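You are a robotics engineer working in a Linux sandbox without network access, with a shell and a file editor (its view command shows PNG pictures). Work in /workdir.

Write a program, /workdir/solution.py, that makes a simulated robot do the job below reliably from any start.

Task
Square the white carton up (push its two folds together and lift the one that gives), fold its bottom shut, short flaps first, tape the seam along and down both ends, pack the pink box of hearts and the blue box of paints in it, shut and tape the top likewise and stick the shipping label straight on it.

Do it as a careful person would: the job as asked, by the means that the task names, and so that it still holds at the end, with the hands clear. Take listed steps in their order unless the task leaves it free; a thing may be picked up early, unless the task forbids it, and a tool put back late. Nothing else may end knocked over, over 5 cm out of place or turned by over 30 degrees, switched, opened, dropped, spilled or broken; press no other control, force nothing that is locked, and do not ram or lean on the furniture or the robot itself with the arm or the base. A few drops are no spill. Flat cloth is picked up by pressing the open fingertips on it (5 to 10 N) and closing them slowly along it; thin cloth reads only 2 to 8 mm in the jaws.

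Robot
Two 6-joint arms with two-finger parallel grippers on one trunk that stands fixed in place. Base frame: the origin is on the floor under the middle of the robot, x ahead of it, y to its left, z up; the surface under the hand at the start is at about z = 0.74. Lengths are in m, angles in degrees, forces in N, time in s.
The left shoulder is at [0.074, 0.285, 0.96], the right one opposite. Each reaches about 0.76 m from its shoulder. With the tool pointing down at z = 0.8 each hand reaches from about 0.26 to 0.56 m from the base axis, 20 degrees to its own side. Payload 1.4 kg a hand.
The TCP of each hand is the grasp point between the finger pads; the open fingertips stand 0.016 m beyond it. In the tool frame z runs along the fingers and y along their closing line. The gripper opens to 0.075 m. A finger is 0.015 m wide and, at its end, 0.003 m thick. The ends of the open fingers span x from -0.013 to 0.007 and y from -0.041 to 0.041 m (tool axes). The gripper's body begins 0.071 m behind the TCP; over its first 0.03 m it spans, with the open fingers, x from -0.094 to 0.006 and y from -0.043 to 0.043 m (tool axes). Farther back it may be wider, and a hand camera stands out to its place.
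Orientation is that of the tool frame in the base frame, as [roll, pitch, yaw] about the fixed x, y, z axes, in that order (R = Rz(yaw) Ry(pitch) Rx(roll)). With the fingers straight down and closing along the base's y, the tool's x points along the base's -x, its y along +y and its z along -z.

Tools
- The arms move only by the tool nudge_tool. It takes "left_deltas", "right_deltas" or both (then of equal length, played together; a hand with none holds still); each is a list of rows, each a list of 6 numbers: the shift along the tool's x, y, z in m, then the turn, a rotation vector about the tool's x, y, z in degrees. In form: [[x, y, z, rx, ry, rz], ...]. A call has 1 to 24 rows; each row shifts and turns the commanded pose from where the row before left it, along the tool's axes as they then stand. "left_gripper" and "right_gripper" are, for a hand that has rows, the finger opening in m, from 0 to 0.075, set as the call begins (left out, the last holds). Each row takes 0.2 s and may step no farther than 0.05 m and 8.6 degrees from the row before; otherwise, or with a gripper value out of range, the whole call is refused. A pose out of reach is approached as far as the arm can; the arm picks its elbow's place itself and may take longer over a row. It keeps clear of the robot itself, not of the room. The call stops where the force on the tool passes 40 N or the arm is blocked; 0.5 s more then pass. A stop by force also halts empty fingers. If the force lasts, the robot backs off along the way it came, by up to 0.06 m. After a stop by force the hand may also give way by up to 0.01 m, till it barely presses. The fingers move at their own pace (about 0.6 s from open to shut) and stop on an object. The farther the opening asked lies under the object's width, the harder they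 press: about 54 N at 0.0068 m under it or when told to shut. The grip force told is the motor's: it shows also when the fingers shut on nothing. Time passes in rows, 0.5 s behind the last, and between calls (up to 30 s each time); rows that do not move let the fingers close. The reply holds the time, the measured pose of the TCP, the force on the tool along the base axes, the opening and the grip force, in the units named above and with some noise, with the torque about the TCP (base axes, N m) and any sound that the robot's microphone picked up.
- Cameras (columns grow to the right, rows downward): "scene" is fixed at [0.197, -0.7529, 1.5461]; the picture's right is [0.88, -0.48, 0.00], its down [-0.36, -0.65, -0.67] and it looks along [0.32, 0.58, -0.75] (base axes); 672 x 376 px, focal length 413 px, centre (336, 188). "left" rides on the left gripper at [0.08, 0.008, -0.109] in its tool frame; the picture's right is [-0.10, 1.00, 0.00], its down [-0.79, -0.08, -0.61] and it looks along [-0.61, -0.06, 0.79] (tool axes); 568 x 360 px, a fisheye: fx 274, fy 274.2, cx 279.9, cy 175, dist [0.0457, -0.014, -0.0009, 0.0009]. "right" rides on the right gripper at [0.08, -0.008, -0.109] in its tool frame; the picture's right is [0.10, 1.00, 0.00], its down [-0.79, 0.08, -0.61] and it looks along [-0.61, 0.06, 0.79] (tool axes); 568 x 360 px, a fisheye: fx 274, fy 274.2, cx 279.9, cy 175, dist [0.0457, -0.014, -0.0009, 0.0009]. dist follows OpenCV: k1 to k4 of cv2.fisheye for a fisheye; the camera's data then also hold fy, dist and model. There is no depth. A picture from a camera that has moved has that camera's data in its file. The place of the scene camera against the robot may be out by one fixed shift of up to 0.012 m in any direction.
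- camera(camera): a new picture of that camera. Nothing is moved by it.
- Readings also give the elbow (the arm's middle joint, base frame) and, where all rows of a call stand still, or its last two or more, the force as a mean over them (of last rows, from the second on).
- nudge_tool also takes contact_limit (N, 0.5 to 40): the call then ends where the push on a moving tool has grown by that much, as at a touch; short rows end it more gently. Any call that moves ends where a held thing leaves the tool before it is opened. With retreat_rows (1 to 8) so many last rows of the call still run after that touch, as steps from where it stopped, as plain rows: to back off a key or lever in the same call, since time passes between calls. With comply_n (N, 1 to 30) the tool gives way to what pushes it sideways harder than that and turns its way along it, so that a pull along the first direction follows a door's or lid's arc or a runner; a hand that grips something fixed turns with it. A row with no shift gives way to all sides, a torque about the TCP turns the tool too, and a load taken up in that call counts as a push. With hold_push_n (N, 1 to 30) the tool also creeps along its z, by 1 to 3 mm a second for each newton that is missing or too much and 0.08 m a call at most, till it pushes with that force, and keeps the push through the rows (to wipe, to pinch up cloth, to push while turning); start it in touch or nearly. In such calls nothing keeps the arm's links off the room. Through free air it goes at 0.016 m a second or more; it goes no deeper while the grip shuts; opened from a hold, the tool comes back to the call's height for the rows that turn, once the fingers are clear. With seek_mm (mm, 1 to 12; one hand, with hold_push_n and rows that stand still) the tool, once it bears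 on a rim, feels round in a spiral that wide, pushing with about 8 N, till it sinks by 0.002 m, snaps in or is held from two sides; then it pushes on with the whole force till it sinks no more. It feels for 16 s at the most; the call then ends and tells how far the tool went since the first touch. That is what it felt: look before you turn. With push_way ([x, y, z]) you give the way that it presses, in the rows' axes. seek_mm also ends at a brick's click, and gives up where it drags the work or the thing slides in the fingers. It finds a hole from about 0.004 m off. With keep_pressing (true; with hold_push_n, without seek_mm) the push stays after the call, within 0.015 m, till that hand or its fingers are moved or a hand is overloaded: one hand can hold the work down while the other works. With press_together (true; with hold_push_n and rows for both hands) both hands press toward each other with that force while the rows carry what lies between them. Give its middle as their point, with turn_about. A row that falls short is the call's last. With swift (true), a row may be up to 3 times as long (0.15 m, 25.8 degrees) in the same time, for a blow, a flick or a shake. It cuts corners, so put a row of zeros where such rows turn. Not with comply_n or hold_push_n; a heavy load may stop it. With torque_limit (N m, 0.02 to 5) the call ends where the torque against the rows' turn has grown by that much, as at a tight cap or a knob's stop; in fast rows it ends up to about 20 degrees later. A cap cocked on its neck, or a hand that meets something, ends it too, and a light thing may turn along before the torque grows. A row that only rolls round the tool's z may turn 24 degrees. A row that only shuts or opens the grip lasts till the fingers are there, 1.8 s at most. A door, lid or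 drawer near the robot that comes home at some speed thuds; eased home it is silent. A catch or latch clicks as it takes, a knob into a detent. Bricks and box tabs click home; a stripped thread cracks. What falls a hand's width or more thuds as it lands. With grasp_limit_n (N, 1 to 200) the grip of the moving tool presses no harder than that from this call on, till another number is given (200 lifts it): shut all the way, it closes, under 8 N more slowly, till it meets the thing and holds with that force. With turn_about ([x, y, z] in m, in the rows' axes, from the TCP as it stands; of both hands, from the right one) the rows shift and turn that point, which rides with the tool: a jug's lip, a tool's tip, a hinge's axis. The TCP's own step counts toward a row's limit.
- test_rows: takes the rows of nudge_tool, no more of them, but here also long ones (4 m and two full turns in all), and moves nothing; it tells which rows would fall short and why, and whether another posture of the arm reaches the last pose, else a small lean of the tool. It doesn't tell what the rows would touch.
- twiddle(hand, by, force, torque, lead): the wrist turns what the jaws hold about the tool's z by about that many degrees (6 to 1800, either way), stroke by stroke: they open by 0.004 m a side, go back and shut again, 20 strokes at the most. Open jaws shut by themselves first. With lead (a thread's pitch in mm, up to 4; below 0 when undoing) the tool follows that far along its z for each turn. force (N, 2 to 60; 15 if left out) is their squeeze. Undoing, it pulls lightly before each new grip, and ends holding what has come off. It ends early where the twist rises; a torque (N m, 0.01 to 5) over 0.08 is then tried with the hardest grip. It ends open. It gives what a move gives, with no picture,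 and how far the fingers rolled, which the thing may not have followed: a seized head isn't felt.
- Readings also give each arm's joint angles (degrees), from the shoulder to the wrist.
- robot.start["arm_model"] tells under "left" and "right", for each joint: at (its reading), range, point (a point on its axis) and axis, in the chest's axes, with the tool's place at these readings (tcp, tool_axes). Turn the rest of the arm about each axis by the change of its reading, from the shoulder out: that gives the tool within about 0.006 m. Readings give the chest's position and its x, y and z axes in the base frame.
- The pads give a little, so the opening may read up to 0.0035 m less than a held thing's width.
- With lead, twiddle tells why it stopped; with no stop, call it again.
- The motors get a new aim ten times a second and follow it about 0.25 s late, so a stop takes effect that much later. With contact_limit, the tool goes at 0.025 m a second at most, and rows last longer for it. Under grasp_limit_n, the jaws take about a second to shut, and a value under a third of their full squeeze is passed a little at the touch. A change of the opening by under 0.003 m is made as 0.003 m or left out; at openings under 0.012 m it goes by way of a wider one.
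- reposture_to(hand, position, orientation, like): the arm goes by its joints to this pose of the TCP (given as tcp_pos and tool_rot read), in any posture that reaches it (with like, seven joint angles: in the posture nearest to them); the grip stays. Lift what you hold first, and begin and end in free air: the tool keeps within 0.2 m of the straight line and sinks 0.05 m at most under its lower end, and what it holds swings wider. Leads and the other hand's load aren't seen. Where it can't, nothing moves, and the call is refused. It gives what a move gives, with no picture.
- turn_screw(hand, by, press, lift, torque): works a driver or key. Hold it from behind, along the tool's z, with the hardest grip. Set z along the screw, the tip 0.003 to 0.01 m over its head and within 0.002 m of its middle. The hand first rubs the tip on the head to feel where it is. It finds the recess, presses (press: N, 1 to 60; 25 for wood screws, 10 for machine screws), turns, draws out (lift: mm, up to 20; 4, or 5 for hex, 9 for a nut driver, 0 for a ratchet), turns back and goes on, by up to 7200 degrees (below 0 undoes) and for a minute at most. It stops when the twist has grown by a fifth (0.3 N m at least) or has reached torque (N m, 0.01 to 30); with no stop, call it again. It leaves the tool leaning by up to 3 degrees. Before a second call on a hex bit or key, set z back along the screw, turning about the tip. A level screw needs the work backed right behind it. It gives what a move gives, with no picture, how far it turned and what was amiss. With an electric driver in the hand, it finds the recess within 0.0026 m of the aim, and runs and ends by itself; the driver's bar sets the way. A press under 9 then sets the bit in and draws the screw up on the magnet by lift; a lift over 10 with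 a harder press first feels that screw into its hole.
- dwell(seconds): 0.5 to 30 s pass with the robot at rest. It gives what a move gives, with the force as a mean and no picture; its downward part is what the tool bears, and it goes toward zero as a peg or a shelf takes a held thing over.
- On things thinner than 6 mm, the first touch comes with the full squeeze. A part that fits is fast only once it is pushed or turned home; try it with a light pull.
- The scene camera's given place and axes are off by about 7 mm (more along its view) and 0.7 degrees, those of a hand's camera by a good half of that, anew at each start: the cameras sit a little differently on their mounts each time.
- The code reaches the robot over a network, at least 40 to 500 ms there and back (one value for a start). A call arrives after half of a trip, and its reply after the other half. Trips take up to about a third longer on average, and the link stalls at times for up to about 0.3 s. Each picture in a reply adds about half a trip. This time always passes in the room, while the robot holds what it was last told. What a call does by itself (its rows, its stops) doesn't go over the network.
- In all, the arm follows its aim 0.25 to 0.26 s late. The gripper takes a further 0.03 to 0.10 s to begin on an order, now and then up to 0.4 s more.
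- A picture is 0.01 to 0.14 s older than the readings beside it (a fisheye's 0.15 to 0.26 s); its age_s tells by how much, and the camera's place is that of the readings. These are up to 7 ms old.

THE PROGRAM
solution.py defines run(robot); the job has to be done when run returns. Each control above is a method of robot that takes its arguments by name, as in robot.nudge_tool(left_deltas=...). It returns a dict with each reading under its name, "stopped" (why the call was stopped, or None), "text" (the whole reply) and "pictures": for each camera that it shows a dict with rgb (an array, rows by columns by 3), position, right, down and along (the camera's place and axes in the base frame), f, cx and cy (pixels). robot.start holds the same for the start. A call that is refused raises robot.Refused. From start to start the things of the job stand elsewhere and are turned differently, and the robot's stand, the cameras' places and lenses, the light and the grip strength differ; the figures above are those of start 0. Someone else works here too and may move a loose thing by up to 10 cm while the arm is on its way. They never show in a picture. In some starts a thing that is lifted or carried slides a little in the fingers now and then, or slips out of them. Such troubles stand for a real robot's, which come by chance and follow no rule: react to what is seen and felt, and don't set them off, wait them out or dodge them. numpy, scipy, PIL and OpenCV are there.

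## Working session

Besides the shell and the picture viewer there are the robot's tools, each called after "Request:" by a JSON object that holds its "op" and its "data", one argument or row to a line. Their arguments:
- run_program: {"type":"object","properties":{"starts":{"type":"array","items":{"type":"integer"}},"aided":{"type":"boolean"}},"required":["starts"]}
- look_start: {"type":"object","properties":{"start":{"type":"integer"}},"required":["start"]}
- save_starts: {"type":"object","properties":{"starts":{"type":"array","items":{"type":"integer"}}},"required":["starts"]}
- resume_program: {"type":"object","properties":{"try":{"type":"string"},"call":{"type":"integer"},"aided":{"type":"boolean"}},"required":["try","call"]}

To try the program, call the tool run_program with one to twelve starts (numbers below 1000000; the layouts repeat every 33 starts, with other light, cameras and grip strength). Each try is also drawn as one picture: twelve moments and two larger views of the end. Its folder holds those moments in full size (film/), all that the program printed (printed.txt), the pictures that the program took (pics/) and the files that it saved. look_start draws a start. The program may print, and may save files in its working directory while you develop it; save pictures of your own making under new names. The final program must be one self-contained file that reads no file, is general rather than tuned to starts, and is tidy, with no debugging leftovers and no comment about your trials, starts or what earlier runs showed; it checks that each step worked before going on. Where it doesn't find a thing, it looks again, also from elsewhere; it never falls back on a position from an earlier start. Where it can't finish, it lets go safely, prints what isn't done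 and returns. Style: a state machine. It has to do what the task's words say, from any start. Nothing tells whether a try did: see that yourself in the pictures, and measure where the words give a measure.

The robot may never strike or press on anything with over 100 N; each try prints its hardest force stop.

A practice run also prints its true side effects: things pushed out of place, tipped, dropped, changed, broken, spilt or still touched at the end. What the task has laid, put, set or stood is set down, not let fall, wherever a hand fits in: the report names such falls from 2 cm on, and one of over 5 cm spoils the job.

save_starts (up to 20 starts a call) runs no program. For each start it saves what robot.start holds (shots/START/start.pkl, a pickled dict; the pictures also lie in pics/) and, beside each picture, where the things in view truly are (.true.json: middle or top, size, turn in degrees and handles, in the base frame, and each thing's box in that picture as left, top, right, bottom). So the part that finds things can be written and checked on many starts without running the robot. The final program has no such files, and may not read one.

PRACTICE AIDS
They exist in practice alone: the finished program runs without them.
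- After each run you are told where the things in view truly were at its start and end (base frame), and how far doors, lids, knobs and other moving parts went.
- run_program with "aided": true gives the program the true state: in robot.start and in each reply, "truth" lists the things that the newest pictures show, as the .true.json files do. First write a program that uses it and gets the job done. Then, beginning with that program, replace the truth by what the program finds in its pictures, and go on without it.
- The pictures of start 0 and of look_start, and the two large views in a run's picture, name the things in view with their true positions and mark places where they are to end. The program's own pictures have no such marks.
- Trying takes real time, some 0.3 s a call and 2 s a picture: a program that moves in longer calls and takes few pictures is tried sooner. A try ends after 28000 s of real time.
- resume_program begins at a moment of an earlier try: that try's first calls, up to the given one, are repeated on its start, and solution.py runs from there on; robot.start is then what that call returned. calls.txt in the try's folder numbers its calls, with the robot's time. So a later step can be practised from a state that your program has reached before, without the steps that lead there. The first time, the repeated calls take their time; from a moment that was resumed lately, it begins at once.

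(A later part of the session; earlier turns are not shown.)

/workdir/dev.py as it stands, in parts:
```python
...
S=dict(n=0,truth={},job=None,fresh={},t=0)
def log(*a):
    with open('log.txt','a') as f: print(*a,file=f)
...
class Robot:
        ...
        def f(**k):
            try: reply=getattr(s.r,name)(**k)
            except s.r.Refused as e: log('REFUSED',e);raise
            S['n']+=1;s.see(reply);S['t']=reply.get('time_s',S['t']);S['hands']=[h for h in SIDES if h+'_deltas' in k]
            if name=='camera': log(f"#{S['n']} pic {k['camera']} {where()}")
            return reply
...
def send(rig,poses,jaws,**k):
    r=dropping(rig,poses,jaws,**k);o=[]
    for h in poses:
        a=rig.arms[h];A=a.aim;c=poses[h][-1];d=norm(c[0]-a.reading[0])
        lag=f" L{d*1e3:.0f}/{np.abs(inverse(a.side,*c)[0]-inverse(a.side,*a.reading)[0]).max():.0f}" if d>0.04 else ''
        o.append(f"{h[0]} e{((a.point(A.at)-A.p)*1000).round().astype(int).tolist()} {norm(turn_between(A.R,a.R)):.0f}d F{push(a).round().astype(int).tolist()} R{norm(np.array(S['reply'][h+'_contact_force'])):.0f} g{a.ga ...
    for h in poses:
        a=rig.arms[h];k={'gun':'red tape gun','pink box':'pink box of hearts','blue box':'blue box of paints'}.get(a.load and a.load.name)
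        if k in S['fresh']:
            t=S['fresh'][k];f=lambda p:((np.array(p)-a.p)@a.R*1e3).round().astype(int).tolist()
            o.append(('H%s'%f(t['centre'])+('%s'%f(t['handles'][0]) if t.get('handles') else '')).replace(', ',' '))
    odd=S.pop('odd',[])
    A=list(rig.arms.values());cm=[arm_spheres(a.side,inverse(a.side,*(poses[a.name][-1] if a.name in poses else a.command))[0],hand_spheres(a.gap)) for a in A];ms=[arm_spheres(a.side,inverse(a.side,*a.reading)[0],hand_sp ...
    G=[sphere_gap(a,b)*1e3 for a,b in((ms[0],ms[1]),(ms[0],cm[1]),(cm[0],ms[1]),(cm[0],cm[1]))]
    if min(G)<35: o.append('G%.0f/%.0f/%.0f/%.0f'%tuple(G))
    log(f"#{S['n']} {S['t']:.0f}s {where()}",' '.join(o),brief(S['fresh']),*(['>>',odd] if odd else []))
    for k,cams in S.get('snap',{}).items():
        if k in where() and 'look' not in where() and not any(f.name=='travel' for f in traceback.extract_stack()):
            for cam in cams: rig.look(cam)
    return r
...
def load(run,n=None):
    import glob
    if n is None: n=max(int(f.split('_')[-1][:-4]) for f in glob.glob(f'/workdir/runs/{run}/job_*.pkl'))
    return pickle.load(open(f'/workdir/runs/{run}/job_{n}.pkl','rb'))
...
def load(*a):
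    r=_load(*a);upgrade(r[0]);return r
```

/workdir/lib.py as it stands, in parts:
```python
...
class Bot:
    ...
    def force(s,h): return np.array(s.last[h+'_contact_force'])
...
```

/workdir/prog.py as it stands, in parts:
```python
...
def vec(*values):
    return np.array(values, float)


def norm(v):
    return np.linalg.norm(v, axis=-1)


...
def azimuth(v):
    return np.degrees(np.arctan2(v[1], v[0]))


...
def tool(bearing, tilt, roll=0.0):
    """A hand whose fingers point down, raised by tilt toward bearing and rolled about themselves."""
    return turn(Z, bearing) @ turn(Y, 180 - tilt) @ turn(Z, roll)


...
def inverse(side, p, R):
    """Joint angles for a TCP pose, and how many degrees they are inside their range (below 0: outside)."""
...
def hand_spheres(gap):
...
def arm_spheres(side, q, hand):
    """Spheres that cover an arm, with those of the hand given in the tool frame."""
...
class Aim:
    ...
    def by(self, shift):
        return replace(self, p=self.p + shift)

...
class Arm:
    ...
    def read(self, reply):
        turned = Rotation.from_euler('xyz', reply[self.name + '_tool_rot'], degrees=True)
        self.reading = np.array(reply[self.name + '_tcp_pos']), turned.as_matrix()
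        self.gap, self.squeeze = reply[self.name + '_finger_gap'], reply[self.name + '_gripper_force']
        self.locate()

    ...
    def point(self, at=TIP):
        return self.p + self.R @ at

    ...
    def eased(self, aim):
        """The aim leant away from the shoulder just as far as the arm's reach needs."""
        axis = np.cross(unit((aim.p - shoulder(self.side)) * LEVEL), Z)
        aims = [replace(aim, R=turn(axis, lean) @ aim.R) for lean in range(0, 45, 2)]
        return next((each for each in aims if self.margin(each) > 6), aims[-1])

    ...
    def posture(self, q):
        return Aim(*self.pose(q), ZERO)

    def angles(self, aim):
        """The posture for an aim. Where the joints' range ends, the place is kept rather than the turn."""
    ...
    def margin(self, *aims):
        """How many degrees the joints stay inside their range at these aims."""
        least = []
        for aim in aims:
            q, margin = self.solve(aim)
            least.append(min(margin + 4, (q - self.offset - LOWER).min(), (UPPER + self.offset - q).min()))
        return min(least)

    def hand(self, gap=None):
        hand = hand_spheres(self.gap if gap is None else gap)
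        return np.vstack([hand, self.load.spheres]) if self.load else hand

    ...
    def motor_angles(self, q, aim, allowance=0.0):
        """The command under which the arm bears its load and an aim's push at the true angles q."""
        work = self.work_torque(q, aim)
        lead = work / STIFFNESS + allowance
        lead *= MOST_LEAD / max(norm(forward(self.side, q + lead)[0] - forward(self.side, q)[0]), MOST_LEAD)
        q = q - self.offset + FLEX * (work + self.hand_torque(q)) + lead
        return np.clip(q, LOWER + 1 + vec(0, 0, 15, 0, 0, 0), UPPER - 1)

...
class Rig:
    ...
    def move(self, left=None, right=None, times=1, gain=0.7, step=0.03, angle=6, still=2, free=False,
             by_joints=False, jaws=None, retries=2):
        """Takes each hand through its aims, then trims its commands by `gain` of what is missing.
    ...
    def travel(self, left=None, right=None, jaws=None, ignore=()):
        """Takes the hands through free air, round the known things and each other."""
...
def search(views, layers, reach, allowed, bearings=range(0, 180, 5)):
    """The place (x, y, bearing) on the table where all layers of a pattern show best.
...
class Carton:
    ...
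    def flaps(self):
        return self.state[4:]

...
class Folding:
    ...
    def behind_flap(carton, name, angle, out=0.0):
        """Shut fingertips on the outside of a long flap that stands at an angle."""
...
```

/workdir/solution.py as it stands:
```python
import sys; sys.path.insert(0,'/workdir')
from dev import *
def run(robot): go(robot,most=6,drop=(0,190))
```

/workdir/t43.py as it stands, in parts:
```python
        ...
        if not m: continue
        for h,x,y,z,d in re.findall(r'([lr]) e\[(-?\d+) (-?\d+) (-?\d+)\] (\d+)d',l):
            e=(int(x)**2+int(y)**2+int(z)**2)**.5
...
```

```bash
cd /workdir && python3 - <<'E'
import re
s=open('dev.py').read()
s=s.replace("""        o.append(f"{h[0]} e{""","""        if norm(a.point(A.at)-A.p)>0.02 and not A.force.any(): lag+=f" q{inverse(a.side,*a.reading)[0].round().astype(int).tolist()} c{inverse(a.side,*c)[0].round().astype(int).tolist()} T{np.round(S['reply'][h+'_contact_force']).astype(int).tolist()}"
        o.append(f"{h[0]} e{""")
open('dev.py','w').write(s)
E
cat ed.py; grep -n "press_long_flaps:" runs/10[0-3]*/log.txt | grep -E "r e\[-?[0-9]{2}|r e\[-?[0-9]+ -?[0-9]+ -?[2-9][0-9]" | grep -v "F\[[-0-9]* [-0-9]* -[3-9]\] R[0-9]* g0 [LGB]" | sed 's/BW=[^|]*|//' | cut -c1-200 | head -30; ./rs 103_start55 249 "stop='close_carton',most=0"
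```

```text
def sub(f,a,b,n=1):
    f='/workdir/src/'+[x for x in __import__('os').listdir('/workdir/src') if x.startswith(f)][0];s=open(f).read();assert s.count(a)>=1,(f,a);open(f,'w').write(s.replace(a,b) if n==0 else s.replace(a,b,n))
def put(f,name,text):
    "replaces the function or method of that name"
    import re
    f='/workdir/src/'+[x for x in __import__('os').listdir('/workdir/src') if x.startswith(f)][0];L=open(f).read().split('\n')
    i=[k for k,l in enumerate(L) if re.match(r'\s*(def|class) '+name+r'[(:]',l)];assert len(i)==1,(name,i);i=i[0];ind=len(L[i])-len(L[i].lstrip());j=i+1
    while j<len(L) and (not L[j].strip() or len(L[j])-len(L[j].lstrip())>ind): j+=1
    while not L[j-1].strip(): j-=1
    new=text.strip('\n').split('\n') if text else []
    if not new:
        while j<len(L) and not L[j].strip(): j+=1
    open(f,'w').write('\n'.join(L[:i]+new+L[j:]))
runs/101_start49/log.txt:500:#426 822s press_long_flaps/press_long_flaps:2314 l e[-13 0 -1] 3d F[4 0 -2] R9 g0 r e[10 1 3] 3d F[-5 -1 -2] R6 g0 518 -65 792 y-85 t90
runs/101_start52/log.txt:266:#221 390s press_long_flaps/press_long_flaps:2311 l e[-3 -2 -2] 1d F[0 1 2] R4 g0 r e[31 -1 -8] 8d F[-1 -1 2] R3 g0 391 -56 862 y-80 t90 >> ['right hand out of reach, appro
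runs/101_start52/log.txt:287:#235 415s press_long_flaps/press_long_flaps:2311 r e[32 9 12] 12d F[-7 -4 -1] R5 g0 391 -56 862 y-80 t90
runs/101_start52/log.txt:290:#238 424s press_long_flaps/press_long_flaps:2314 l e[0 -2 4] 1d F[2 1 -2] R6 g0 r e[-17 -2 -9] 5d F[0 0 0] R5 g0 G32/30/33/31 406 -67 866 y-74 t92
runs/101_start52/log.txt:294:#242 431s press_long_flaps/press_long_flaps:2315 l e[0 0 -5] 1d F[-1 1 1] R4 g0 r e[28 5 1] 9d F[-4 -2 0] R2 g0 456 -96 862 y-53 t90
runs/101_start54/log.txt:501:#430 793s press_long_flaps/press_long_flaps:2311 r e[-11 -2 -5] 2d F[1 0 0] R7 g0 517 -69 792 y-84 t90
runs/101_start54/log.txt:505:#434 802s press_long_flaps/press_long_flaps:2314 l e[-5 -3 0] 1d F[4 0 -3] R7 g0 r e[10 3 -1] 3d F[-5 -2 -2] R7 g0 G59/48/46/34 517 -69 792 y-84 t90
runs/101_start55/log.txt:259:#207 360s press_long_flaps/press_long_flaps:2311 r e[66 17 16] 19d F[-13 -7 -2] R13 g0 L69/19 391 -71 861 y-81 t90
runs/101_start55/log.txt:265:#213 371s press_long_flaps/press_long_flaps:2315 l e[-1 1 -3] 0d F[0 0 0] R3 g0 r e[58 13 24] 17d F[-11 -5 -2] R6 g0 L66/17 384 -70 861 y-86 t90
runs/101_start56/log.txt:266:#219 397s press_long_flaps/press_long_flaps:2314 l e[-11 -2 4] 2d F[5 0 -2] R8 g0 r e[13 -3 3] 3d F[-4 0 -1] R9 g0 371 -65 861 y-88 t90
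runs/101_start57/log.txt:236:#190 379s press_long_flaps/press_long_flaps:2311 r e[15 4 0] 6d F[-3 -2 1] R6 g0 378 -73 861 y-81 t90
runs/101_start68/log.txt:292:#234 415s press_long_flaps/press_long_flaps:2314 l e[-14 -1 1] 3d F[5 0 -3] R9 g0 r e[12 -1 1] 3d F[-5 -1 -1] R6 g0 G48/40/48/34 377 -64 861 y-87 t90
runs/103_start52/log.txt:277:#229 394s press_long_flaps/press_long_flaps:2391 l e[-12 -2 4] 3d F[5 -2 -4] R9 g0 r e[10 -1 2] 2d F[-4 0 -2] R7 g0 G39/32/43/31 374 -62 861 y-87 t90
runs/103_start55/log.txt:352:#251 449s press_long_flaps/press_long_flaps:2388 r e[31 5 0] 6d F[-4 -2 2] R6 g0 391 -52 861 y-81 t90
runs/103_start55/log.txt:353:#252 450s press_long_flaps/press_long_flaps:2389 l e[-5 -2 -8] 1d F[-1 3 4] R2 g0 r e[6 -3 -30] 4d F[0 0 3] R6 g0 384 -51 861 y-82 t90
runs/103_start55/log.txt:358:#257 460s press_long_flaps/press_long_flaps:2392 l e[1 -1 -4] 1d F[-1 3 2] R4 g0 r e[31 6 6] 7d F[-4 -2 1] R7 g0 446 -74 861 y-71 t90
runs/103_start56/log.txt:273:#224 398s press_long_flaps/press_long_flaps:2391 l e[-13 0 0] 3d F[5 0 -1] R9 g0 r e[14 -4 -2] 3d F[-5 0 -2] R9 g0 G54/40/46/25 369 -66 861 y-87 t90
```

Request:
{"op": "resume_program", "data": {
  "try": "103_start55",
  "call": 249,
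  "aided": true
}}

```text
start 55: the program ran to its end; ended at 464 s after 12 calls; force stops 1, the hardest at 40 N; side effects: none; picture: runs/104_start55/film.png
truly, at the start (base frame, m): white carton middle [0.319, -0.073, 0.742], turned -73.0 degrees; pink box of hearts middle [0.316, 0.127, 0.76], turned 25.0 degrees; white carton inside top [0.276, -0.086, 0.813], turned -73.0 degrees; blue box of paints middle [0.473, 0.169, 0.757], turned -120.0 degrees; shipping label middle [0.603, 0.083, 0.815], turned -78.0 degrees; white carton left bottom flap middle [0.231, -0.068, 0.748], turned to 0.0 degrees (shut 90.0, open 0.0); white carton left wall middle [0.31, -0.044, 0.748], turned to 2.0 degrees (shut 90.0, open 0.0); white carton front bottom flap middle [0.236, -0.098, 0.742], turned to 0.0 degrees (shut 90.0, open 0.0); white carton back bottom flap middle [0.278, -0.232, 0.751], turned to 0.0 degrees (shut 90.0, open 0.0); white carton back wall middle [0.36, -0.207, 0.751], turned to 178.0 degrees (shut 90.0, open 0.0); white carton left top flap middle [0.389, -0.02, 0.748], turned to 0.0 degrees (shut 90.0, open 0.0); white carton front top flap middle [0.401, -0.047, 0.742], turned to 0.0 degrees (shut 90.0, open 0.0); white carton right bottom flap middle [0.29, -0.26, 0.744], turned to -0.0 degrees (shut 90.0, open 0.0); white carton right wall middle [0.369, -0.236, 0.744], turned to 2.0 degrees (shut 90.0, open 0.0); white carton back top flap middle [0.443, -0.181, 0.751], turned to 0.0 degrees (shut 90.0, open 0.0)
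truly, at the end (base frame, m): white carton middle [0.46, -0.088, 0.863], turned -65.0 degrees; pink box of hearts middle [0.237, 0.186, 0.76], turned 0.0 degrees; white carton inside top [0.526, -0.057, 0.907], turned -65.0 degrees; blue box of paints middle [0.279, 0.342, 0.757], turned -144.0 degrees; white carton back bottom flap middle [0.575, -0.037, 0.943], turned to 32.0 degrees (shut 90.0, open 0.0); white carton right bottom flap middle [0.555, -0.118, 0.912], turned to 85.6 degrees (shut 90.0, open 0.0); white carton left bottom flap middle [0.498, 0.002, 0.912], turned to 85.3 degrees (shut 90.0, open 0.0); white carton front bottom flap middle [0.477, -0.08, 0.944], turned to 29.5 degrees (shut 90.0, open 0.0); white carton back wall middle [0.592, -0.029, 0.861], turned to 90.8 degrees (shut 90.0, open 0.0); white carton right wall middle [0.569, -0.151, 0.862], turned to 89.2 degrees (shut 90.0, open 0.0); white carton left wall middle [0.484, 0.034, 0.862], turned to 89.2 degrees (shut 90.0, open 0.0); white carton front top flap middle [0.459, -0.088, 0.776], turned to -1.3 degrees (shut 90.0, open 0.0); white carton right top flap middle [0.568, -0.151, 0.78], turned to -0.0 degrees (shut 90.0, open 0.0); white carton left top flap middle [0.483, 0.034, 0.78], turned to 0.0 degrees (shut 90.0, open 0.0); carton leaflet middle [0.737, -0.321, 0.873], turned -90.0 degrees
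truly, parts that move: white carton left bottom flap turns from 90 (shut) to 0 (open) degrees: 0 at the start, 0 to 119 on the way, 85.3 at the end; white carton left wall turns from 90 (shut) to 0 (open) degrees: 2 at the start, 2 to 135 on the way, 89.2 at the end; white carton front bottom flap turns from 90 (shut) to 0 (open) degrees: 0 at the start, -3.5 to 56 on the way, 29.5 at the end; white carton back bottom flap turns from 90 (shut) to 0 (open) degrees: 0 at the start, -2.8 to 64.9 on the way, 32 at the end; white carton back wall turns from 90 (shut) to 0 (open) degrees: 178 at the start, 45 to 178 on the way, 90.8 at the end; white carton left top flap turns from 90 (shut) to 0 (open) degrees: 0 at the start, 0 to 0 on the way, 0 at the end; white carton front top flap turns from 90 (shut) to 0 (open) degrees: 0 at the start, -6.3 to 2 on the way, -1.3 at the end; white carton right bottom flap turns from 90 (shut) to 0 (open) degrees: -0 at the start, -0.4 to 123.9 on the way, 85.6 at the end
```

```bash
cd /workdir && W=260 ./lg 249 262 | grep -v "fit "; grep -h "#207 \|#213 \|#206 " runs/101_start55/log.txt | cut -c1-250
```

```text
== #249 0s press_long_flaps
#250 press_long_flaps:2388 l e[-3 -1 -8] 1d F[-1 3 3] R4 g0 BW=90 Bb=22 Fb=27 Lb=84 Rb=83 |391 -52 861 y-81 t90
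#251 press_long_flaps:2388 r e[33 6 5] 7d F[-4 -2 2] R8 g0 q[17 52 29 69 39 -70] c[17 50 34 76 39 -71] T[-6 0 -4] BW=90 Bb=22 Fb=27 Lb=84 Rb=83 |391 -52 861 y-81 t90
#252 press_long_flaps:2389 l e[-5 -2 -9] 1d F[-1 3 4] R1 g0 r e[8 -2 -29] 3d F[1 0 3] R5 g0 q[17 55 36 73 39 -71] c[18 50 42 70 40 -72] T[5 0 1] BW=90 Bb=26 Fb=26 Lb=83 Rb=83 |386 -53 861 y-82 t90
#253 press_long_flaps:2391 l e[-5 0 -1] 1d F[2 3 1] R7 g0 r e[1 -3 10] 1d F[-2 1 -1] R8 g0 G38/30/39/22 BW=90 Bb=27 Fb=27 Lb=83 Rb=83 |396 -52 861 y-84 t90
#254 press_long_flaps:2391 l e[-6 -6 1] 2d F[3 5 0] R7 g0 r e[-1 4 5] 2d F[-3 -1 -2] R8 g0 G38/21/35/29 BW=90 Bb=58 Fb=47 Lb=87 Rb=88 |395 -51 861 y-84 t90
#255 press_long_flaps:2391 l e[-2 -10 11] 3d F[2 5 -4] R10 g0 L58/5 r e[-11 2 -1] 1d F[-1 -2 -2] R8 g0 G25/31/53/63 BW=91 Bb=65 Fb=55 Lb=88 Rb=88 Bt=4 |403 -45 861 y-86 t90
#256 press_long_flaps:2391 l e[-6 -17 21] 6d F[1 5 -7] R11 g0 L76/6 r e[0 12 15] 4d F[1 -3 -5] R12 g0 L45/5 BW=91 Bb=64 Fb=56 Lb=88 Rb=88 Bt=9 Ft=-6 |410 -44 861 y-86 t90
#257 press_long_flaps:2392 l e[0 -2 -3] 1d F[-1 2 3] R3 g0 r e[32 6 7] 7d F[-4 -2 1] R6 g0 q[17 55 27 71 39 -71] c[17 52 32 77 37 -73] T[-6 0 -2] BW=91 Bb=34 Fb=30 Lb=85 Rb=86 |447 -77 861 y-71 t90
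#261 look_again:1567 l e[-24 -74 -53] 128d F[1 -2 -3] R1 g75 L94/115 q[35 14 96 28 56 -20] c[17 4 107 32 52 94] T[-1 0 -1] BW=91 Bb=32 Fb=30 Lb=85 Rb=86 |460 -88 863 y-65 t90 >> ['stopped in row 6 (right hand): the force on the tool passed its limit at 40 N (t
!! SETBACK Setback stopped in row 6 (right hand): the force on the tool passed its limit at 40 N (the readings are from after the stop); the commanded pose is now the measured one [('press_long_flaps',2780),('look_at_carton',2728),('measure',1635),('look_again
#206 354s press_long_flaps/press_long_flaps:2311 l e[0 1 -4] 0d F[0 0 0] R4 g0 BW=90 Bb=28 Fb=27 Lb=84 Rb=84 |391 -71 861 y-81 t90
#207 360s press_long_flaps/press_long_flaps:2311 r e[66 17 16] 19d F[-13 -7 -2] R13 g0 L69/19 BW=90 Bb=28 Fb=27 Lb=84 Rb=84 |391 -71 861 y-81 t90
#213 371s press_long_flaps/press_long_flaps:2315 l e[-1 1 -3] 0d F[0 0 0] R3 g0 r e[58 13 24] 17d F[-11 -5 -2] R6 g0 L66/17 BW=90 Bb=46 Fb=48 Lb=87 Rb=87 Ft=2 |384 -70 861 y-86 t90
```

```bash
cd /workdir && cat > t48.py <<'E'
from dev import *
import glob,re
def selfgap(side,q):
    sp=arm_spheres(side,q,hand_spheres(0))
    fore=sp[10:16];hand=sp[20:]
    d=norm(fore[:,None,:3]-hand[None,:,:3])-fore[:,None,3]-hand[None,:,3]
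    i,j=np.unravel_index(d.argmin(),d.shape);return '%.0f (%d,%d)'%(d.min()*1e3,i,j)
for d in sorted(glob.glob('runs/10[13]_*')):
    run=d[5:];L=open(d+'/log.txt').read().split('\n')
    for k,l in enumerate(L):
        m=re.match(r'== #(\d+) \S+ press_long_flaps',l)
        if not m: continue
        job,st,T=load(run,int(m[1]));f=job.folding;c=job.scene.carton;arm=job.right
        if c.stance!='bottom up': continue
        aim=f.behind_flap(c,'right',min(c.flaps[2:].min(),40),0.016).by(0.035*Z)
        if run>'102': aim=arm.eased(aim)
        q=arm.angles(aim);e=[re.search(r' r (e\[.*?\] \d+d)',x) for x in L[k+1:k+4]];e=[x[1] for x in e if x]
        print(run,m[1],'off4 %.1f'%arm.offset[3],q.round(0),'mot4 %.0f'%arm.motor_angles(q,aim)[3],selfgap(-1,q),e[0])
E
python3 t48.py
```

```text
101_start48 248 off4 -1.6 [ 14.  52.  31.  84.  39. -72.] mot4 86 -7 (5,2) e[1 -1 -1] 1d
101_start49 180 off4 -1.3 [ 15.  49.  36.  85.  39. -77.] mot4 86 -7 (5,2) e[-3 0 -3] 1d
101_start51 182 off4 -0.4 [ 16.  49.  35.  82.  39. -72.] mot4 82 -7 (5,2) e[-3 3 -3] 0d
101_start52 220 off4 2.9 [ 17.  58.  20.  88.  39. -73.] mot4 85 -7 (5,2) e[31 -1 -8] 8d
101_start52 234 off4 2.9 [ 17.  58.  20.  89.  39. -74.] mot4 85 -7 (5,2) e[32 9 12] 12d
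101_start53 216 off4 3.6 [ 15.  44.  45.  78.  39. -72.] mot4 74 -7 (5,2) e[3 -1 -1] 1d
101_start54 181 off4 -3.7 [ 15.  51.  32.  82.  39. -72.] mot4 86 -7 (5,2) e[3 3 10] 4d
101_start55 205 off4 6.0 [ 15.  55.  24.  92.  38. -78.] mot4 86 -8 (5,2) e[66 17 16] 19d
101_start56 215 off4 -3.3 [ 14.  51.  31.  83.  39. -71.] mot4 86 -7 (5,2) e[4 2 10] 2d
101_start57 189 off4 1.8 [ 15.  54.  27.  88.  38. -77.] mot4 86 -7 (5,2) e[15 4 0] 6d
101_start59 192 off4 -1.6 [ 15.  53.  30.  84.  38. -75.] mot4 86 -7 (5,2) e[-4 0 -1] 3d
101_start68 229 off4 3.5 [ 15.  47.  38.  82.  39. -73.] mot4 78 -7 (5,2) e[0 0 -3] 1d
103_start50 230 off4 -1.9 [ 14.  48.  40.  77.  36. -80.] mot4 79 -7 (5,2) e[2 2 1] 0d
103_start52 224 off4 3.1 [ 15.  42.  48.  75.  40. -69.] mot4 71 -7 (5,2) e[-1 -2 -3] 0d
103_start55 249 off4 6.2 [ 17.  50.  35.  81.  38. -75.] mot4 74 -7 (5,2) e[31 5 0] 6d
103_start56 220 off4 -3.1 [ 14.  45.  44.  74.  38. -73.] mot4 77 -7 (5,2) e[-1 -2 -4] 0d
103_start58 226 off4 -3.8 [ 14.  46.  42.  76.  38. -73.] mot4 79 -7 (5,2) e[-4 -4 -1] 1d
103_start59 218 off4 -1.6 [ 14.  48.  39.  79.  39. -73.] mot4 80 -7 (5,2) e[0 -1 -3] 1d
103_start60 221 off4 1.4 [ 14.  45.  43.  79.  38. -75.] mot4 77 -7 (5,2) e[0 -2 -3] 1d
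103_start61 219 off4 -2.5 [ 14.  46.  42.  76.  39. -71.] mot4 78 -7 (5,2) e[1 -1 -5] 1d
103_start62 197 off4 0.7 [ 14.  46.  42.  78.  37. -79.] mot4 77 -7 (5,2) e[4 1 2] 1d
103_start63 227 off4 -1.4 [ 14.  45.  44.  76.  39. -72.] mot4 77 -7 (5,2) e[-5 -4 -1] 1d
103_start64 202 off4 -1.8 [ 14.  48.  39.  77.  36. -82.] mot4 79 -7 (5,2) e[0 2 6] 1d
103_start65 206 off4 1.2 [ 15.  45.  43.  79.  39. -72.] mot4 78 -7 (5,2) e[-2 -1 0] 1d
```

```bash
cd /workdir && cat > x3.py <<'E'
from dev import *
def exp(job):
    rig,a=job.rig,job.right
    for q5,q6,q3 in ((39,-71,35),(39,-71,55),(90,-71,55),(39,0,55)):
        q2=50-(q3-35)*1.3
        rig.travel(right=a.posture(vec(0,q2-8,q3,60,q5,q6)))
        for q4 in (68,76,84,90):
            try: rig.move(right=a.posture(vec(0,q2-8,q3,q4,q5,q6)),free=True,by_joints=True,still=4,retries=0)
            except Setback as e: log('sb',e)
            r=S['reply'];log('EXP',inverse(-1,*a.command)[0].round(1),inverse(-1,*a.reading)[0].round(1),r['right_joint angles'] if 'right_joint angles' in r else [k for k in r],r['right_contact_force'],r['right_ft_torque'])
E
M=x3 ./rs 103_start55 249 "stop='press_long_flaps',then=exp"
```

```text
(no output)
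```

Request:
{"op": "resume_program", "data": {
  "try": "103_start55",
  "call": 249,
  "aided": true
}}

```text
start 55: the program ran to its end; ended at 480 s after 20 calls; force stops 0; side effects: none; picture: runs/105_start55/film.png
truly, at the start (base frame, m): white carton middle [0.319, -0.073, 0.742], turned -73.0 degrees; pink box of hearts middle [0.316, 0.127, 0.76], turned 25.0 degrees; white carton inside top [0.276, -0.086, 0.813], turned -73.0 degrees; blue box of paints middle [0.473, 0.169, 0.757], turned -120.0 degrees; shipping label middle [0.603, 0.083, 0.815], turned -78.0 degrees; white carton left bottom flap middle [0.231, -0.068, 0.748], turned to 0.0 degrees (shut 90.0, open 0.0); white carton left wall middle [0.31, -0.044, 0.748], turned to 2.0 degrees (shut 90.0, open 0.0); white carton front bottom flap middle [0.236, -0.098, 0.742], turned to 0.0 degrees (shut 90.0, open 0.0); white carton back bottom flap middle [0.278, -0.232, 0.751], turned to 0.0 degrees (shut 90.0, open 0.0); white carton back wall middle [0.36, -0.207, 0.751], turned to 178.0 degrees (shut 90.0, open 0.0); white carton left top flap middle [0.389, -0.02, 0.748], turned to 0.0 degrees (shut 90.0, open 0.0); white carton front top flap middle [0.401, -0.047, 0.742], turned to 0.0 degrees (shut 90.0, open 0.0); white carton right bottom flap middle [0.29, -0.26, 0.744], turned to -0.0 degrees (shut 90.0, open 0.0); white carton right wall middle [0.369, -0.236, 0.744], turned to 2.0 degrees (shut 90.0, open 0.0); white carton back top flap middle [0.443, -0.181, 0.751], turned to 0.0 degrees (shut 90.0, open 0.0)
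truly, at the end (base frame, m): white carton middle [0.391, -0.052, 0.861], turned -81.0 degrees; pink box of hearts middle [0.237, 0.186, 0.76], turned 0.0 degrees; white carton inside top [0.462, -0.041, 0.906], turned -81.0 degrees; blue box of paints middle [0.279, 0.342, 0.757], turned -144.0 degrees; shipping label middle [0.603, 0.083, 0.815], turned -78.0 degrees; white carton left bottom flap middle [0.452, 0.025, 0.912], turned to 83.7 degrees (shut 90.0, open 0.0); white carton back bottom flap middle [0.52, -0.032, 0.945], turned to 22.3 degrees (shut 90.0, open 0.0); white carton front bottom flap middle [0.407, -0.049, 0.944], turned to 26.7 degrees (shut 90.0, open 0.0); white carton left wall middle [0.447, 0.06, 0.861], turned to 89.7 degrees (shut 90.0, open 0.0); white carton back wall middle [0.533, -0.03, 0.861], turned to 90.3 degrees (shut 90.0, open 0.0); white carton right bottom flap middle [0.472, -0.107, 0.913], turned to 83.0 degrees (shut 90.0, open 0.0); white carton left top flap middle [0.447, 0.06, 0.779], turned to 0.0 degrees (shut 90.0, open 0.0); white carton right wall middle [0.478, -0.142, 0.861], turned to 89.7 degrees (shut 90.0, open 0.0); white carton back top flap middle [0.533, -0.03, 0.775], turned to 0.0 degrees (shut 90.0, open 0.0); label feeder middle [0.635, 0.09, 0.777], turned -78.0 degrees; white carton front top flap middle [0.392, -0.052, 0.775], turned to 1.2 degrees (shut 90.0, open 0.0)
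truly, parts that move: white carton left bottom flap turns from 90 (shut) to 0 (open) degrees: 0 at the start, 0 to 83.7 on the way, 83.7 at the end; white carton left wall turns from 90 (shut) to 0 (open) degrees: 2 at the start, 2 to 89.7 on the way, 89.7 at the end; white carton front bottom flap turns from 90 (shut) to 0 (open) degrees: 0 at the start, 0 to 26.7 on the way, 26.7 at the end; white carton back bottom flap turns from 90 (shut) to 0 (open) degrees: 0 at the start, 0 to 22.3 on the way, 22.3 at the end; white carton back wall turns from 90 (shut) to 0 (open) degrees: 178 at the start, 90.3 to 178 on the way, 90.3 at the end; white carton left top flap turns from 90 (shut) to 0 (open) degrees: 0 at the start, 0 to 0 on the way, 0 at the end; white carton front top flap turns from 90 (shut) to 0 (open) degrees: 0 at the start, 0 to 1.2 on the way, 1.2 at the end; white carton right bottom flap turns from 90 (shut) to 0 (open) degrees: -0 at the start, -0 to 83 on the way, 83 at the end
```

```bash
cd /workdir && grep -E "EXP|>>|sb" runs/$(ls runs | tail -1)/log.txt | cut -c1-260
```

```text
EXP [  0.3  40.5  35.7  62.8  38.1 -66.9] [  0.6  47.4  30.9  68.4  40.7 -67.3] [0.7, 47.1, 0.0, 31.4, 68.2, 40.8, -67.2] [-25.1, 3.2, -17.9] [-0.03, -0.13, -0.03]
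#252 444s  r e[17 -3 -59] 6d F[1 0 -1] R6 g46 L65/8 q[1 49 33 70 41 -67] c[0 41 36 71 38 -68] T[6 -1 1] BW=90 Bb=22 Fb=27 Lb=84 Rb=83 |391 -52 861 y-81 t90 >> ['stopped in row 1 (right hand): the arm was blocked; the commanded pose is now the measured one']
sb stopped in row 1 (right hand): the arm was blocked; the commanded pose is now the measured one
EXP [  0.6  49.   32.7  69.6  40.9 -67.2] [  0.6  49.   32.7  69.6  40.9 -67.2] [0.6, 49.1, 0.0, 32.5, 69.7, 40.9, -67.2] [5.9, -1.1, 1.0] [0.03, 0.04, 0.0]
EXP [  0.3  40.6  35.9  78.8  38.  -68.3] [  0.5  38.9  37.7  76.4  38.8 -67.7] [0.5, 38.8, 0.0, 38.0, 76.2, 38.8, -67.6] [4.5, -0.3, 1.5] [-0.05, 0.0, -0.02]
EXP [  0.5  41.8  34.1  85.   38.8 -67.6] [  0.6  38.   37.   77.8  38.8 -67.5] [0.6, 38.2, 0.0, 36.6, 78.1, 38.8, -67.6] [-2.5, 0.1, -2.3] [0.0, -0.29, 0.03]
EXP [  0.5  15.7  54.2  62.6  39.6 -67.6] [  0.5  12.6  57.2  59.2  38.8 -67.5] [0.5, 12.6, 0.0, 57.1, 59.3, 38.8, -67.6] [-0.4, -0.1, -0.5] [0.04, -0.03, 0.01]
EXP [  0.5  15.7  54.2  70.8  38.8 -67.6] [  0.5  12.7  57.   67.2  38.8 -67.6] [0.5, 12.7, 0.0, 57.0, 67.1, 38.8, -67.6] [1.1, 0.0, 1.6] [0.03, -0.07, -0.02]
EXP [  0.5  15.7  54.3  79.1  38.8 -67.6] [  0.5  12.7  57.2  75.6  38.8 -67.7] [0.6, 12.7, 0.0, 57.1, 75.6, 38.8, -67.6] [0.6, 0.2, -0.9] [0.0, -0.03, 0.04]
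EXP [  0.5  15.7  54.3  85.2  38.8 -67.6] [  0.5  12.7  57.2  81.6  38.9 -67.6] [0.5, 12.7, 0.0, 57.1, 81.8, 38.9, -67.7] [0.6, -0.6, 0.4] [0.0, -0.02, 0.0]
EXP [  0.5  15.7  54.2  62.8  89.3 -68.3] [  0.4  12.4  57.5  59.   89.6 -67.9] [0.4, 12.5, 0.0, 57.5, 59.1, 89.6, -67.9] [0.3, -0.4, -0.2] [0.05, -0.01, -0.03]
EXP [  0.5  15.7  54.2  71.   90.8 -66.9] [  0.4  12.4  57.5  67.1  90.3 -67.3] [0.5, 12.5, 0.0, 57.5, 67.1, 90.4, -67.3] [0.0, 0.2, 0.2] [0.01, -0.06, 0.04]
EXP [  0.5  15.7  54.3  79.1  89.3 -68.3] [  0.4  12.5  57.4  75.7  89.7 -68. ] [0.4, 12.5, 0.0, 57.5, 75.6, 89.7, -67.9] [0.1, 0.2, 0.0] [-0.04, -0.03, -0.05]
EXP [  0.5  15.7  54.3  85.2  90.8 -66.9] [  0.4  12.5  57.5  81.7  90.  -67.4] [0.4, 12.5, 0.0, 57.5, 81.6, 90.0, -67.4] [-0.6, 0.1, -1.4] [0.03, -0.02, 0.05]
EXP [ 0.5 15.7 54.2 62.9 39.5  4.3] [ 0.5 12.8 56.9 59.1 38.7  3.7] [0.5, 12.7, 0.0, 57.0, 59.0, 38.8, 3.7] [0.9, -0.3, 1.0] [-0.02, -0.06, 0.07]
EXP [ 0.5 15.7 54.2 71.1 39.5  2.6] [ 0.5 12.7 57.1 67.6 38.9  2.9] [0.5, 12.7, 0.0, 57.1, 67.6, 38.9, 2.9] [0.7, 0.2, 0.4] [0.01, -0.03, 0.03]
EXP [ 0.5 15.7 54.3 79.2 38.8  4.3] [ 0.5 12.7 57.1 75.3 38.9  4. ] [0.5, 12.7, 0.0, 57.0, 75.4, 38.9, 3.9] [0.8, -0.5, 1.7] [-0.04, -0.08, 0.0]
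EXP [ 0.5 15.7 54.3 85.3 38.8  2.6] [ 0.5 12.7 57.2 82.2 39.   2.7] [0.5, 12.7, 0.0, 57.1, 82.4, 38.9, 2.7] [-0.1, 0.1, -0.9] [0.03, -0.04, -0.01]
```

```bash
cd /workdir && W=330 ./lg 249 256 | grep -v "fit "; ls runs/105_start55/film; python3 -c "
import pickle
s=pickle.load(open('shots/22/start.pkl','rb'));print(s['arm_model']['right'])" | cut -c1-1500
```

```text
== #249 0s press_long_flaps
#250 441s  r e[13 -3 5] 3d F[-1 0 5] R5 g46 BW=90 Bb=22 Fb=27 Lb=84 Rb=83 |391 -52 861 y-81 t90
#251 443s  r e[-4 -3 -46] 9d F[2 -1 7] R31 g46 L49/7 q[1 47 31 68 41 -67] c[0 41 36 63 38 -67] T[-25 3 -18] BW=90 Bb=22 Fb=27 Lb=84 Rb=83 |391 -52 861 y-81 t90
EXP [  0.3  40.5  35.7  62.8  38.1 -66.9] [  0.6  47.4  30.9  68.4  40.7 -67.3] [0.7,47.1,0.0,31.4,68.2,40.8,-67.2] [-25.1,3.2,-17.9] [-0.03,-0.13,-0.03]
#252 444s  r e[17 -3 -59] 6d F[1 0 -1] R6 g46 L65/8 q[1 49 33 70 41 -67] c[0 41 36 71 38 -68] T[6 -1 1] BW=90 Bb=22 Fb=27 Lb=84 Rb=83 |391 -52 861 y-81 t90 >> ['stopped in row 1 (right hand): the arm was blocked; the commanded pose is now the measured one']
sb stopped in row 1 (right hand): the arm was blocked; the commanded pose is now the measured one
EXP [  0.6  49.   32.7  69.6  40.9 -67.2] [  0.6  49.   32.7  69.6  40.9 -67.2] [0.6,49.1,0.0,32.5,69.7,40.9,-67.2] [5.9,-1.1,1.0] [0.03,0.04,0.0]
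#253 446s  r e[-5 1 6] 1d F[0 0 -1] R5 g46 BW=90 Bb=22 Fb=27 Lb=84 Rb=83 |391 -52 861 y-81 t90
EXP [  0.3  40.6  35.9  78.8  38.  -68.3] [  0.5  38.9  37.7  76.4  38.8 -67.7] [0.5,38.8,0.0,38.0,76.2,38.8,-67.6] [4.5,-0.3,1.5] [-0.05,0.0,-0.02]
#254 448s  r e[11 1 20] 7d F[-3 0 -3] R3 g46 q[1 38 37 78 39 -67] c[0 42 34 85 39 -68] T[-2 0 -2] BW=90 Bb=22 Fb=27 Lb=84 Rb=83 |391 -52 861 y-81 t90
EXP [  0.5  41.8  34.1  85.   38.8 -67.6] [  0.6  38.   37.   77.8  38.8 -67.5] [0.6,38.2,0.0,36.6,78.1,38.8,-67.6] [-2.5,0.1,-2.3] [0.0,-0.29,0.03]
#255 450s  r e[-8 1 15] 3d F[1 1 -3] R4 g46 BW=90 Bb=22 Fb=27 Lb=84 Rb=83 |391 -52 861 y-81 t90
#256 452s  r e[-6 1 11] 3d F[0 1 -2] R1 g46 BW=90 Bb=22 Fb=27 Lb=84 Rb=83 |391 -52 861 y-81 t90
EXP [  0.5  15.7  54.2  62.6  39.6 -67.6] [  0.5  12.6  57.2  59.2  38.8 -67.5] [0.5,12.6,0.0,57.1,59.3,38.8,-67.6] [-0.4,-0.1,-0.5] [0.04,-0.03,0.01]
00_437s.png
01_437s.png
02_437s.png
03_461s.png
04_461s.png
05_461s.png
06_461s.png
07_461s.png
08_461s.png
09_480s.png
10_480s.png
11_480s.png
{'at': [30.73, 14.72, 0.0, 88.33, 76.6, 89.39, 30.15], 'range': [[-148.0, 173.0], [-88.0, 118.0], [0.0, 0.0], [2.0, 175.0], [-88.0, 88.0], [2.0, 178.0], [-118.0, 118.0]], 'point': [[0.06, -0.3, -0.0409], [0.0772, -0.2898, 0.0], [0.0772, -0.2898, 0.0], [0.1348, -0.2555, 0.2553], [0.3516, -0.1266, 0.2585], [0.386, -0.1062, 0.1847], [0.352, -0.126, 0.1492]], 'axis': [[0.0, 0.0, 1.0], [-0.511, 0.8596, 0.0], [0.0, 0.0, 0.0], [-0.511, 0.8596, 0.0], [-0.511, 0.8596, 0.0], [-0.8596, -0.511, -0.0061], [-0.0002, 0.0123, -0.9999]], 'slides': [False, False, False, False, False, False, False], 'tcp': [0.308, -0.1248, 0.0182], 'tool_axes': [[-0.9999, -0.0103, 0.0001], [-0.0103, 0.9999, 0.0123], [-0.0002, 0.0123, -0.9999]]}
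```

View /workdir/runs/105_start55/film.png

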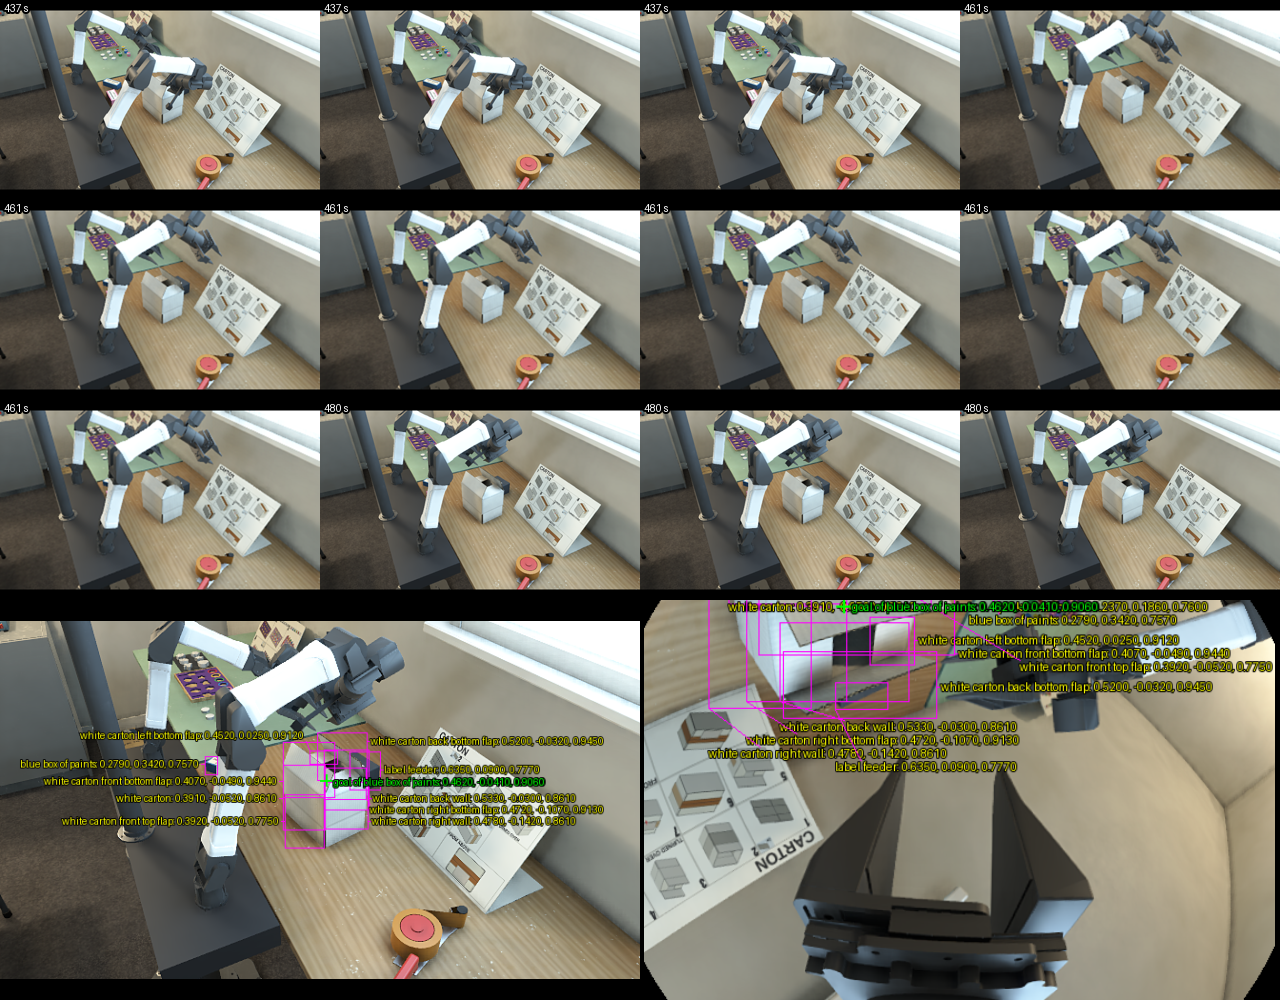

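```bash
cd /workdir && cat > t48.py <<'E'
from dev import *
import glob,re
from collections import defaultdict
D=defaultdict(list)
for d in sorted(glob.glob('runs/103_*')):
    st=''
    for l in open(d+'/log.txt'):
        if l.startswith('=='): st=l.split()[-1]
        if not l.startswith('#') or ' pic ' in l or 'stopped' in l: continue
        for m in re.finditer(r' ([lr]) e\[(-?\d+) (-?\d+) (-?\d+)\] (\d+)d',l):
            e=norm(vec(*map(int,m.groups()[1:4])))
            if e>17: D[(st,l.split()[2],m[1])].append((d[-2:],l.split()[0],int(e),int(m[5])))
for k,v in sorted(D.items(),key=lambda kv:-len(kv[1])): print(k,len(v),v[:4])
for run,n in (('103_start55',249),('103_start50',230),('103_start50',590)):
    job,st,T=load(run,n);f=job.folding;c=job.scene.carton;arm=job.right
    for tilt in (52,58,64,70):
      o=[]
      for a in ((21,0.016,0.035),(21,0.012,0),(60,0,0),(92,0,0),(45,0.05,0)):
        aim=f.behind_flap(c,'right',a[0],a[1]).by(a[2]*Z);aim=replace(aim,R=tool(azimuth(-c.u),tilt))
        o.append('m%.0f %s'%(arm.margin(aim),arm.angles(aim).round().astype(int)[2:]))
      print(run,tilt,*o)
E
python3 t48.py
```

```text
('square_up', 'square_up/over_bend:2201', 'r') 17 [('50', '#166', 18, 4), ('50', '#167', 20, 3), ('50', '#168', 29, 3), ('52', '#125', 19, 1)]
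('tape', 'up_right_wall/roll:2468', 'r') 17 [('52', '#524', 19, 4), ('52', '#529', 43, 8), ('52', '#530', 23, 4), ('56', '#511', 17, 3)]
('square_up', 'square_up/over_bend:2197', 'r') 11 [('50', '#163', 29, 5), ('52', '#121', 32, 7), ('56', '#133', 32, 6), ('58', '#120', 18, 4)]
('tape', 'down_left_wall/roll:2468', 'r') 11 [('50', '#420', 20, 3), ('50', '#666', 26, 4), ('52', '#303', 22, 3), ('52', '#550', 21, 3)]
('square_up', 'square_up/over_bend:2198', 'r') 7 [('50', '#164', 34, 6), ('52', '#122', 36, 7), ('56', '#134', 36, 7), ('61', '#129', 34, 7)]
('tape', 'put_down/put:1758', 'r') 4 [('56', '#316', 70, 18), ('60', '#318', 199, 83), ('61', '#615', 484, 148), ('62', '#518', 349, 123)]
('take_gun', 'take_gun/clasp:2405', 'l') 4 [('58', '#413', 19, 3), ('58', '#481', 20, 4), ('60', '#366', 20, 4), ('64', '#583', 20, 3)]
('fetch_gun', 'rake/go:1714', 'r') 3 [('50', '#328', 27, 5), ('63', '#430', 21, 3), ('63', '#431', 28, 5)]
('tape', 'lay/up_right_wall:2474', 'r') 3 [('59', '#494', 108, 70), ('63', '#342', 190, 116), ('64', '#253', 122, 116)]
('press_long_flaps', 'press_long_flaps/press_long_flaps:2391', 'r') 2 [('55', '#256', 17, 3), ('60', '#594', 18, 4)]
('tape', '<genexpr>/roll:2468', 'r') 2 [('62', '#480', 18, 3), ('63', '#801', 26, 5)]
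('fold_long_flaps', 'fold_long_flaps/long_flaps:2359', 'l') 1 [('52', '#462', 22, 1)]
('fold_long_flaps', 'fold_long_flaps/long_flaps:2360', 'l') 1 [('52', '#463', 23, 1)]
('fold_long_flaps', 'fold_long_flaps/long_flaps:2361', 'l') 1 [('52', '#464', 23, 2)]
('press_long_flaps', 'press_long_flaps/press_long_flaps:2388', 'r') 1 [('55', '#251', 31, 6)]
('press_long_flaps', 'press_long_flaps/press_long_flaps:2389', 'r') 1 [('55', '#252', 30, 4)]
('press_long_flaps', 'press_long_flaps/press_long_flaps:2391', 'l') 1 [('55', '#256', 29, 5)]
('press_long_flaps', 'press_long_flaps/press_long_flaps:2392', 'r') 1 [('55', '#257', 32, 7)]
('fold_short_flaps', 'short_flaps/push_flap:2301', 'l') 1 [('56', '#171', 18, 4)]
('recover', 'put_down/put:1758', 'r') 1 [('58', '#354', 110, 28)]
('place_sheet', 'place_sheet/slide_sheet:2132', 'r') 1 [('62', '#87', 18, 4)]
('tape', 'along_seam/roll:2468', 'r') 1 [('63', '#795', 40, 6)]
103_start55 52 m-3 [ 19  90  39 -74] m11 [ 41  78  39 -75] m29 [ 70  63  39 -76] m34 [ 79  58  39 -79] m-2 [ 19  91  39 -75]
103_start55 58 m4 [ 24  88  33 -76] m15 [ 48  73  33 -76] m31 [ 74  60  33 -77] m30 [ 81  56  32 -80] m8 [ 34  82  33 -76]
103_start55 64 m9 [ 37  80  27 -76] m19 [ 53  68  27 -76] m25 [ 77  57  27 -78] m24 [ 83  55  26 -82] m12 [ 43  76  27 -77]
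103_start55 70 m14 [ 46  74  21 -76] m19 [ 58  63  21 -76] m18 [ 79  54  20 -79] m18 [ 84  54  20 -85] m16 [ 49  71  21 -77]
103_start50 52 m-11 [ 29  84  38 -75] m0 [ 32  84  38 -79] m18 [ 65  68  38 -81] m23 [ 74  64  38 -84] m-10 [ 30  84  38 -77]
103_start50 58 m-11 [ 31  84  32 -77] m5 [ 38  81  32 -81] m20 [ 68  66  32 -83] m23 [ 75  63  32 -86] m-10 [ 31  84  32 -79]
103_start50 64 m-10 [ 32  84  26 -80] m8 [ 43  78  26 -83] m21 [ 70  65  26 -85] m22 [ 76  63  26 -89] m-3 [ 33  84  26 -82]
103_start50 70 m-3 [ 34  84  20 -83] m11 [ 47  75  20 -84] m16 [ 71  65  20 -88] m16 [ 76  65  20 -94] m1 [ 35  84  20 -85]
103_start50 52 m18 [ 52  65  39 -72] m27 [ 62  56  40 -71] m35 [ 83  44  39 -72] m35 [ 89  40  39 -75] m21 [ 55  62  39 -72]
103_start50 58 m23 [ 58  60  33 -72] m29 [ 66  52  33 -72] m29 [ 86  41  33 -72] m29 [ 91  37  33 -76] m25 [ 60  58  33 -72]
103_start50 64 m23 [ 63  55  27 -71] m23 [ 70  47  27 -71] m23 [ 88  37  27 -72] m23 [ 93  35  27 -77] m23 [ 64  53  27 -72]
103_start50 70 m17 [ 67  49  21 -70] m17 [ 74  41  21 -70] m17 [ 91  32  21 -72] m16 [ 94  32  21 -77] m17 [ 69  47  21 -71]
```

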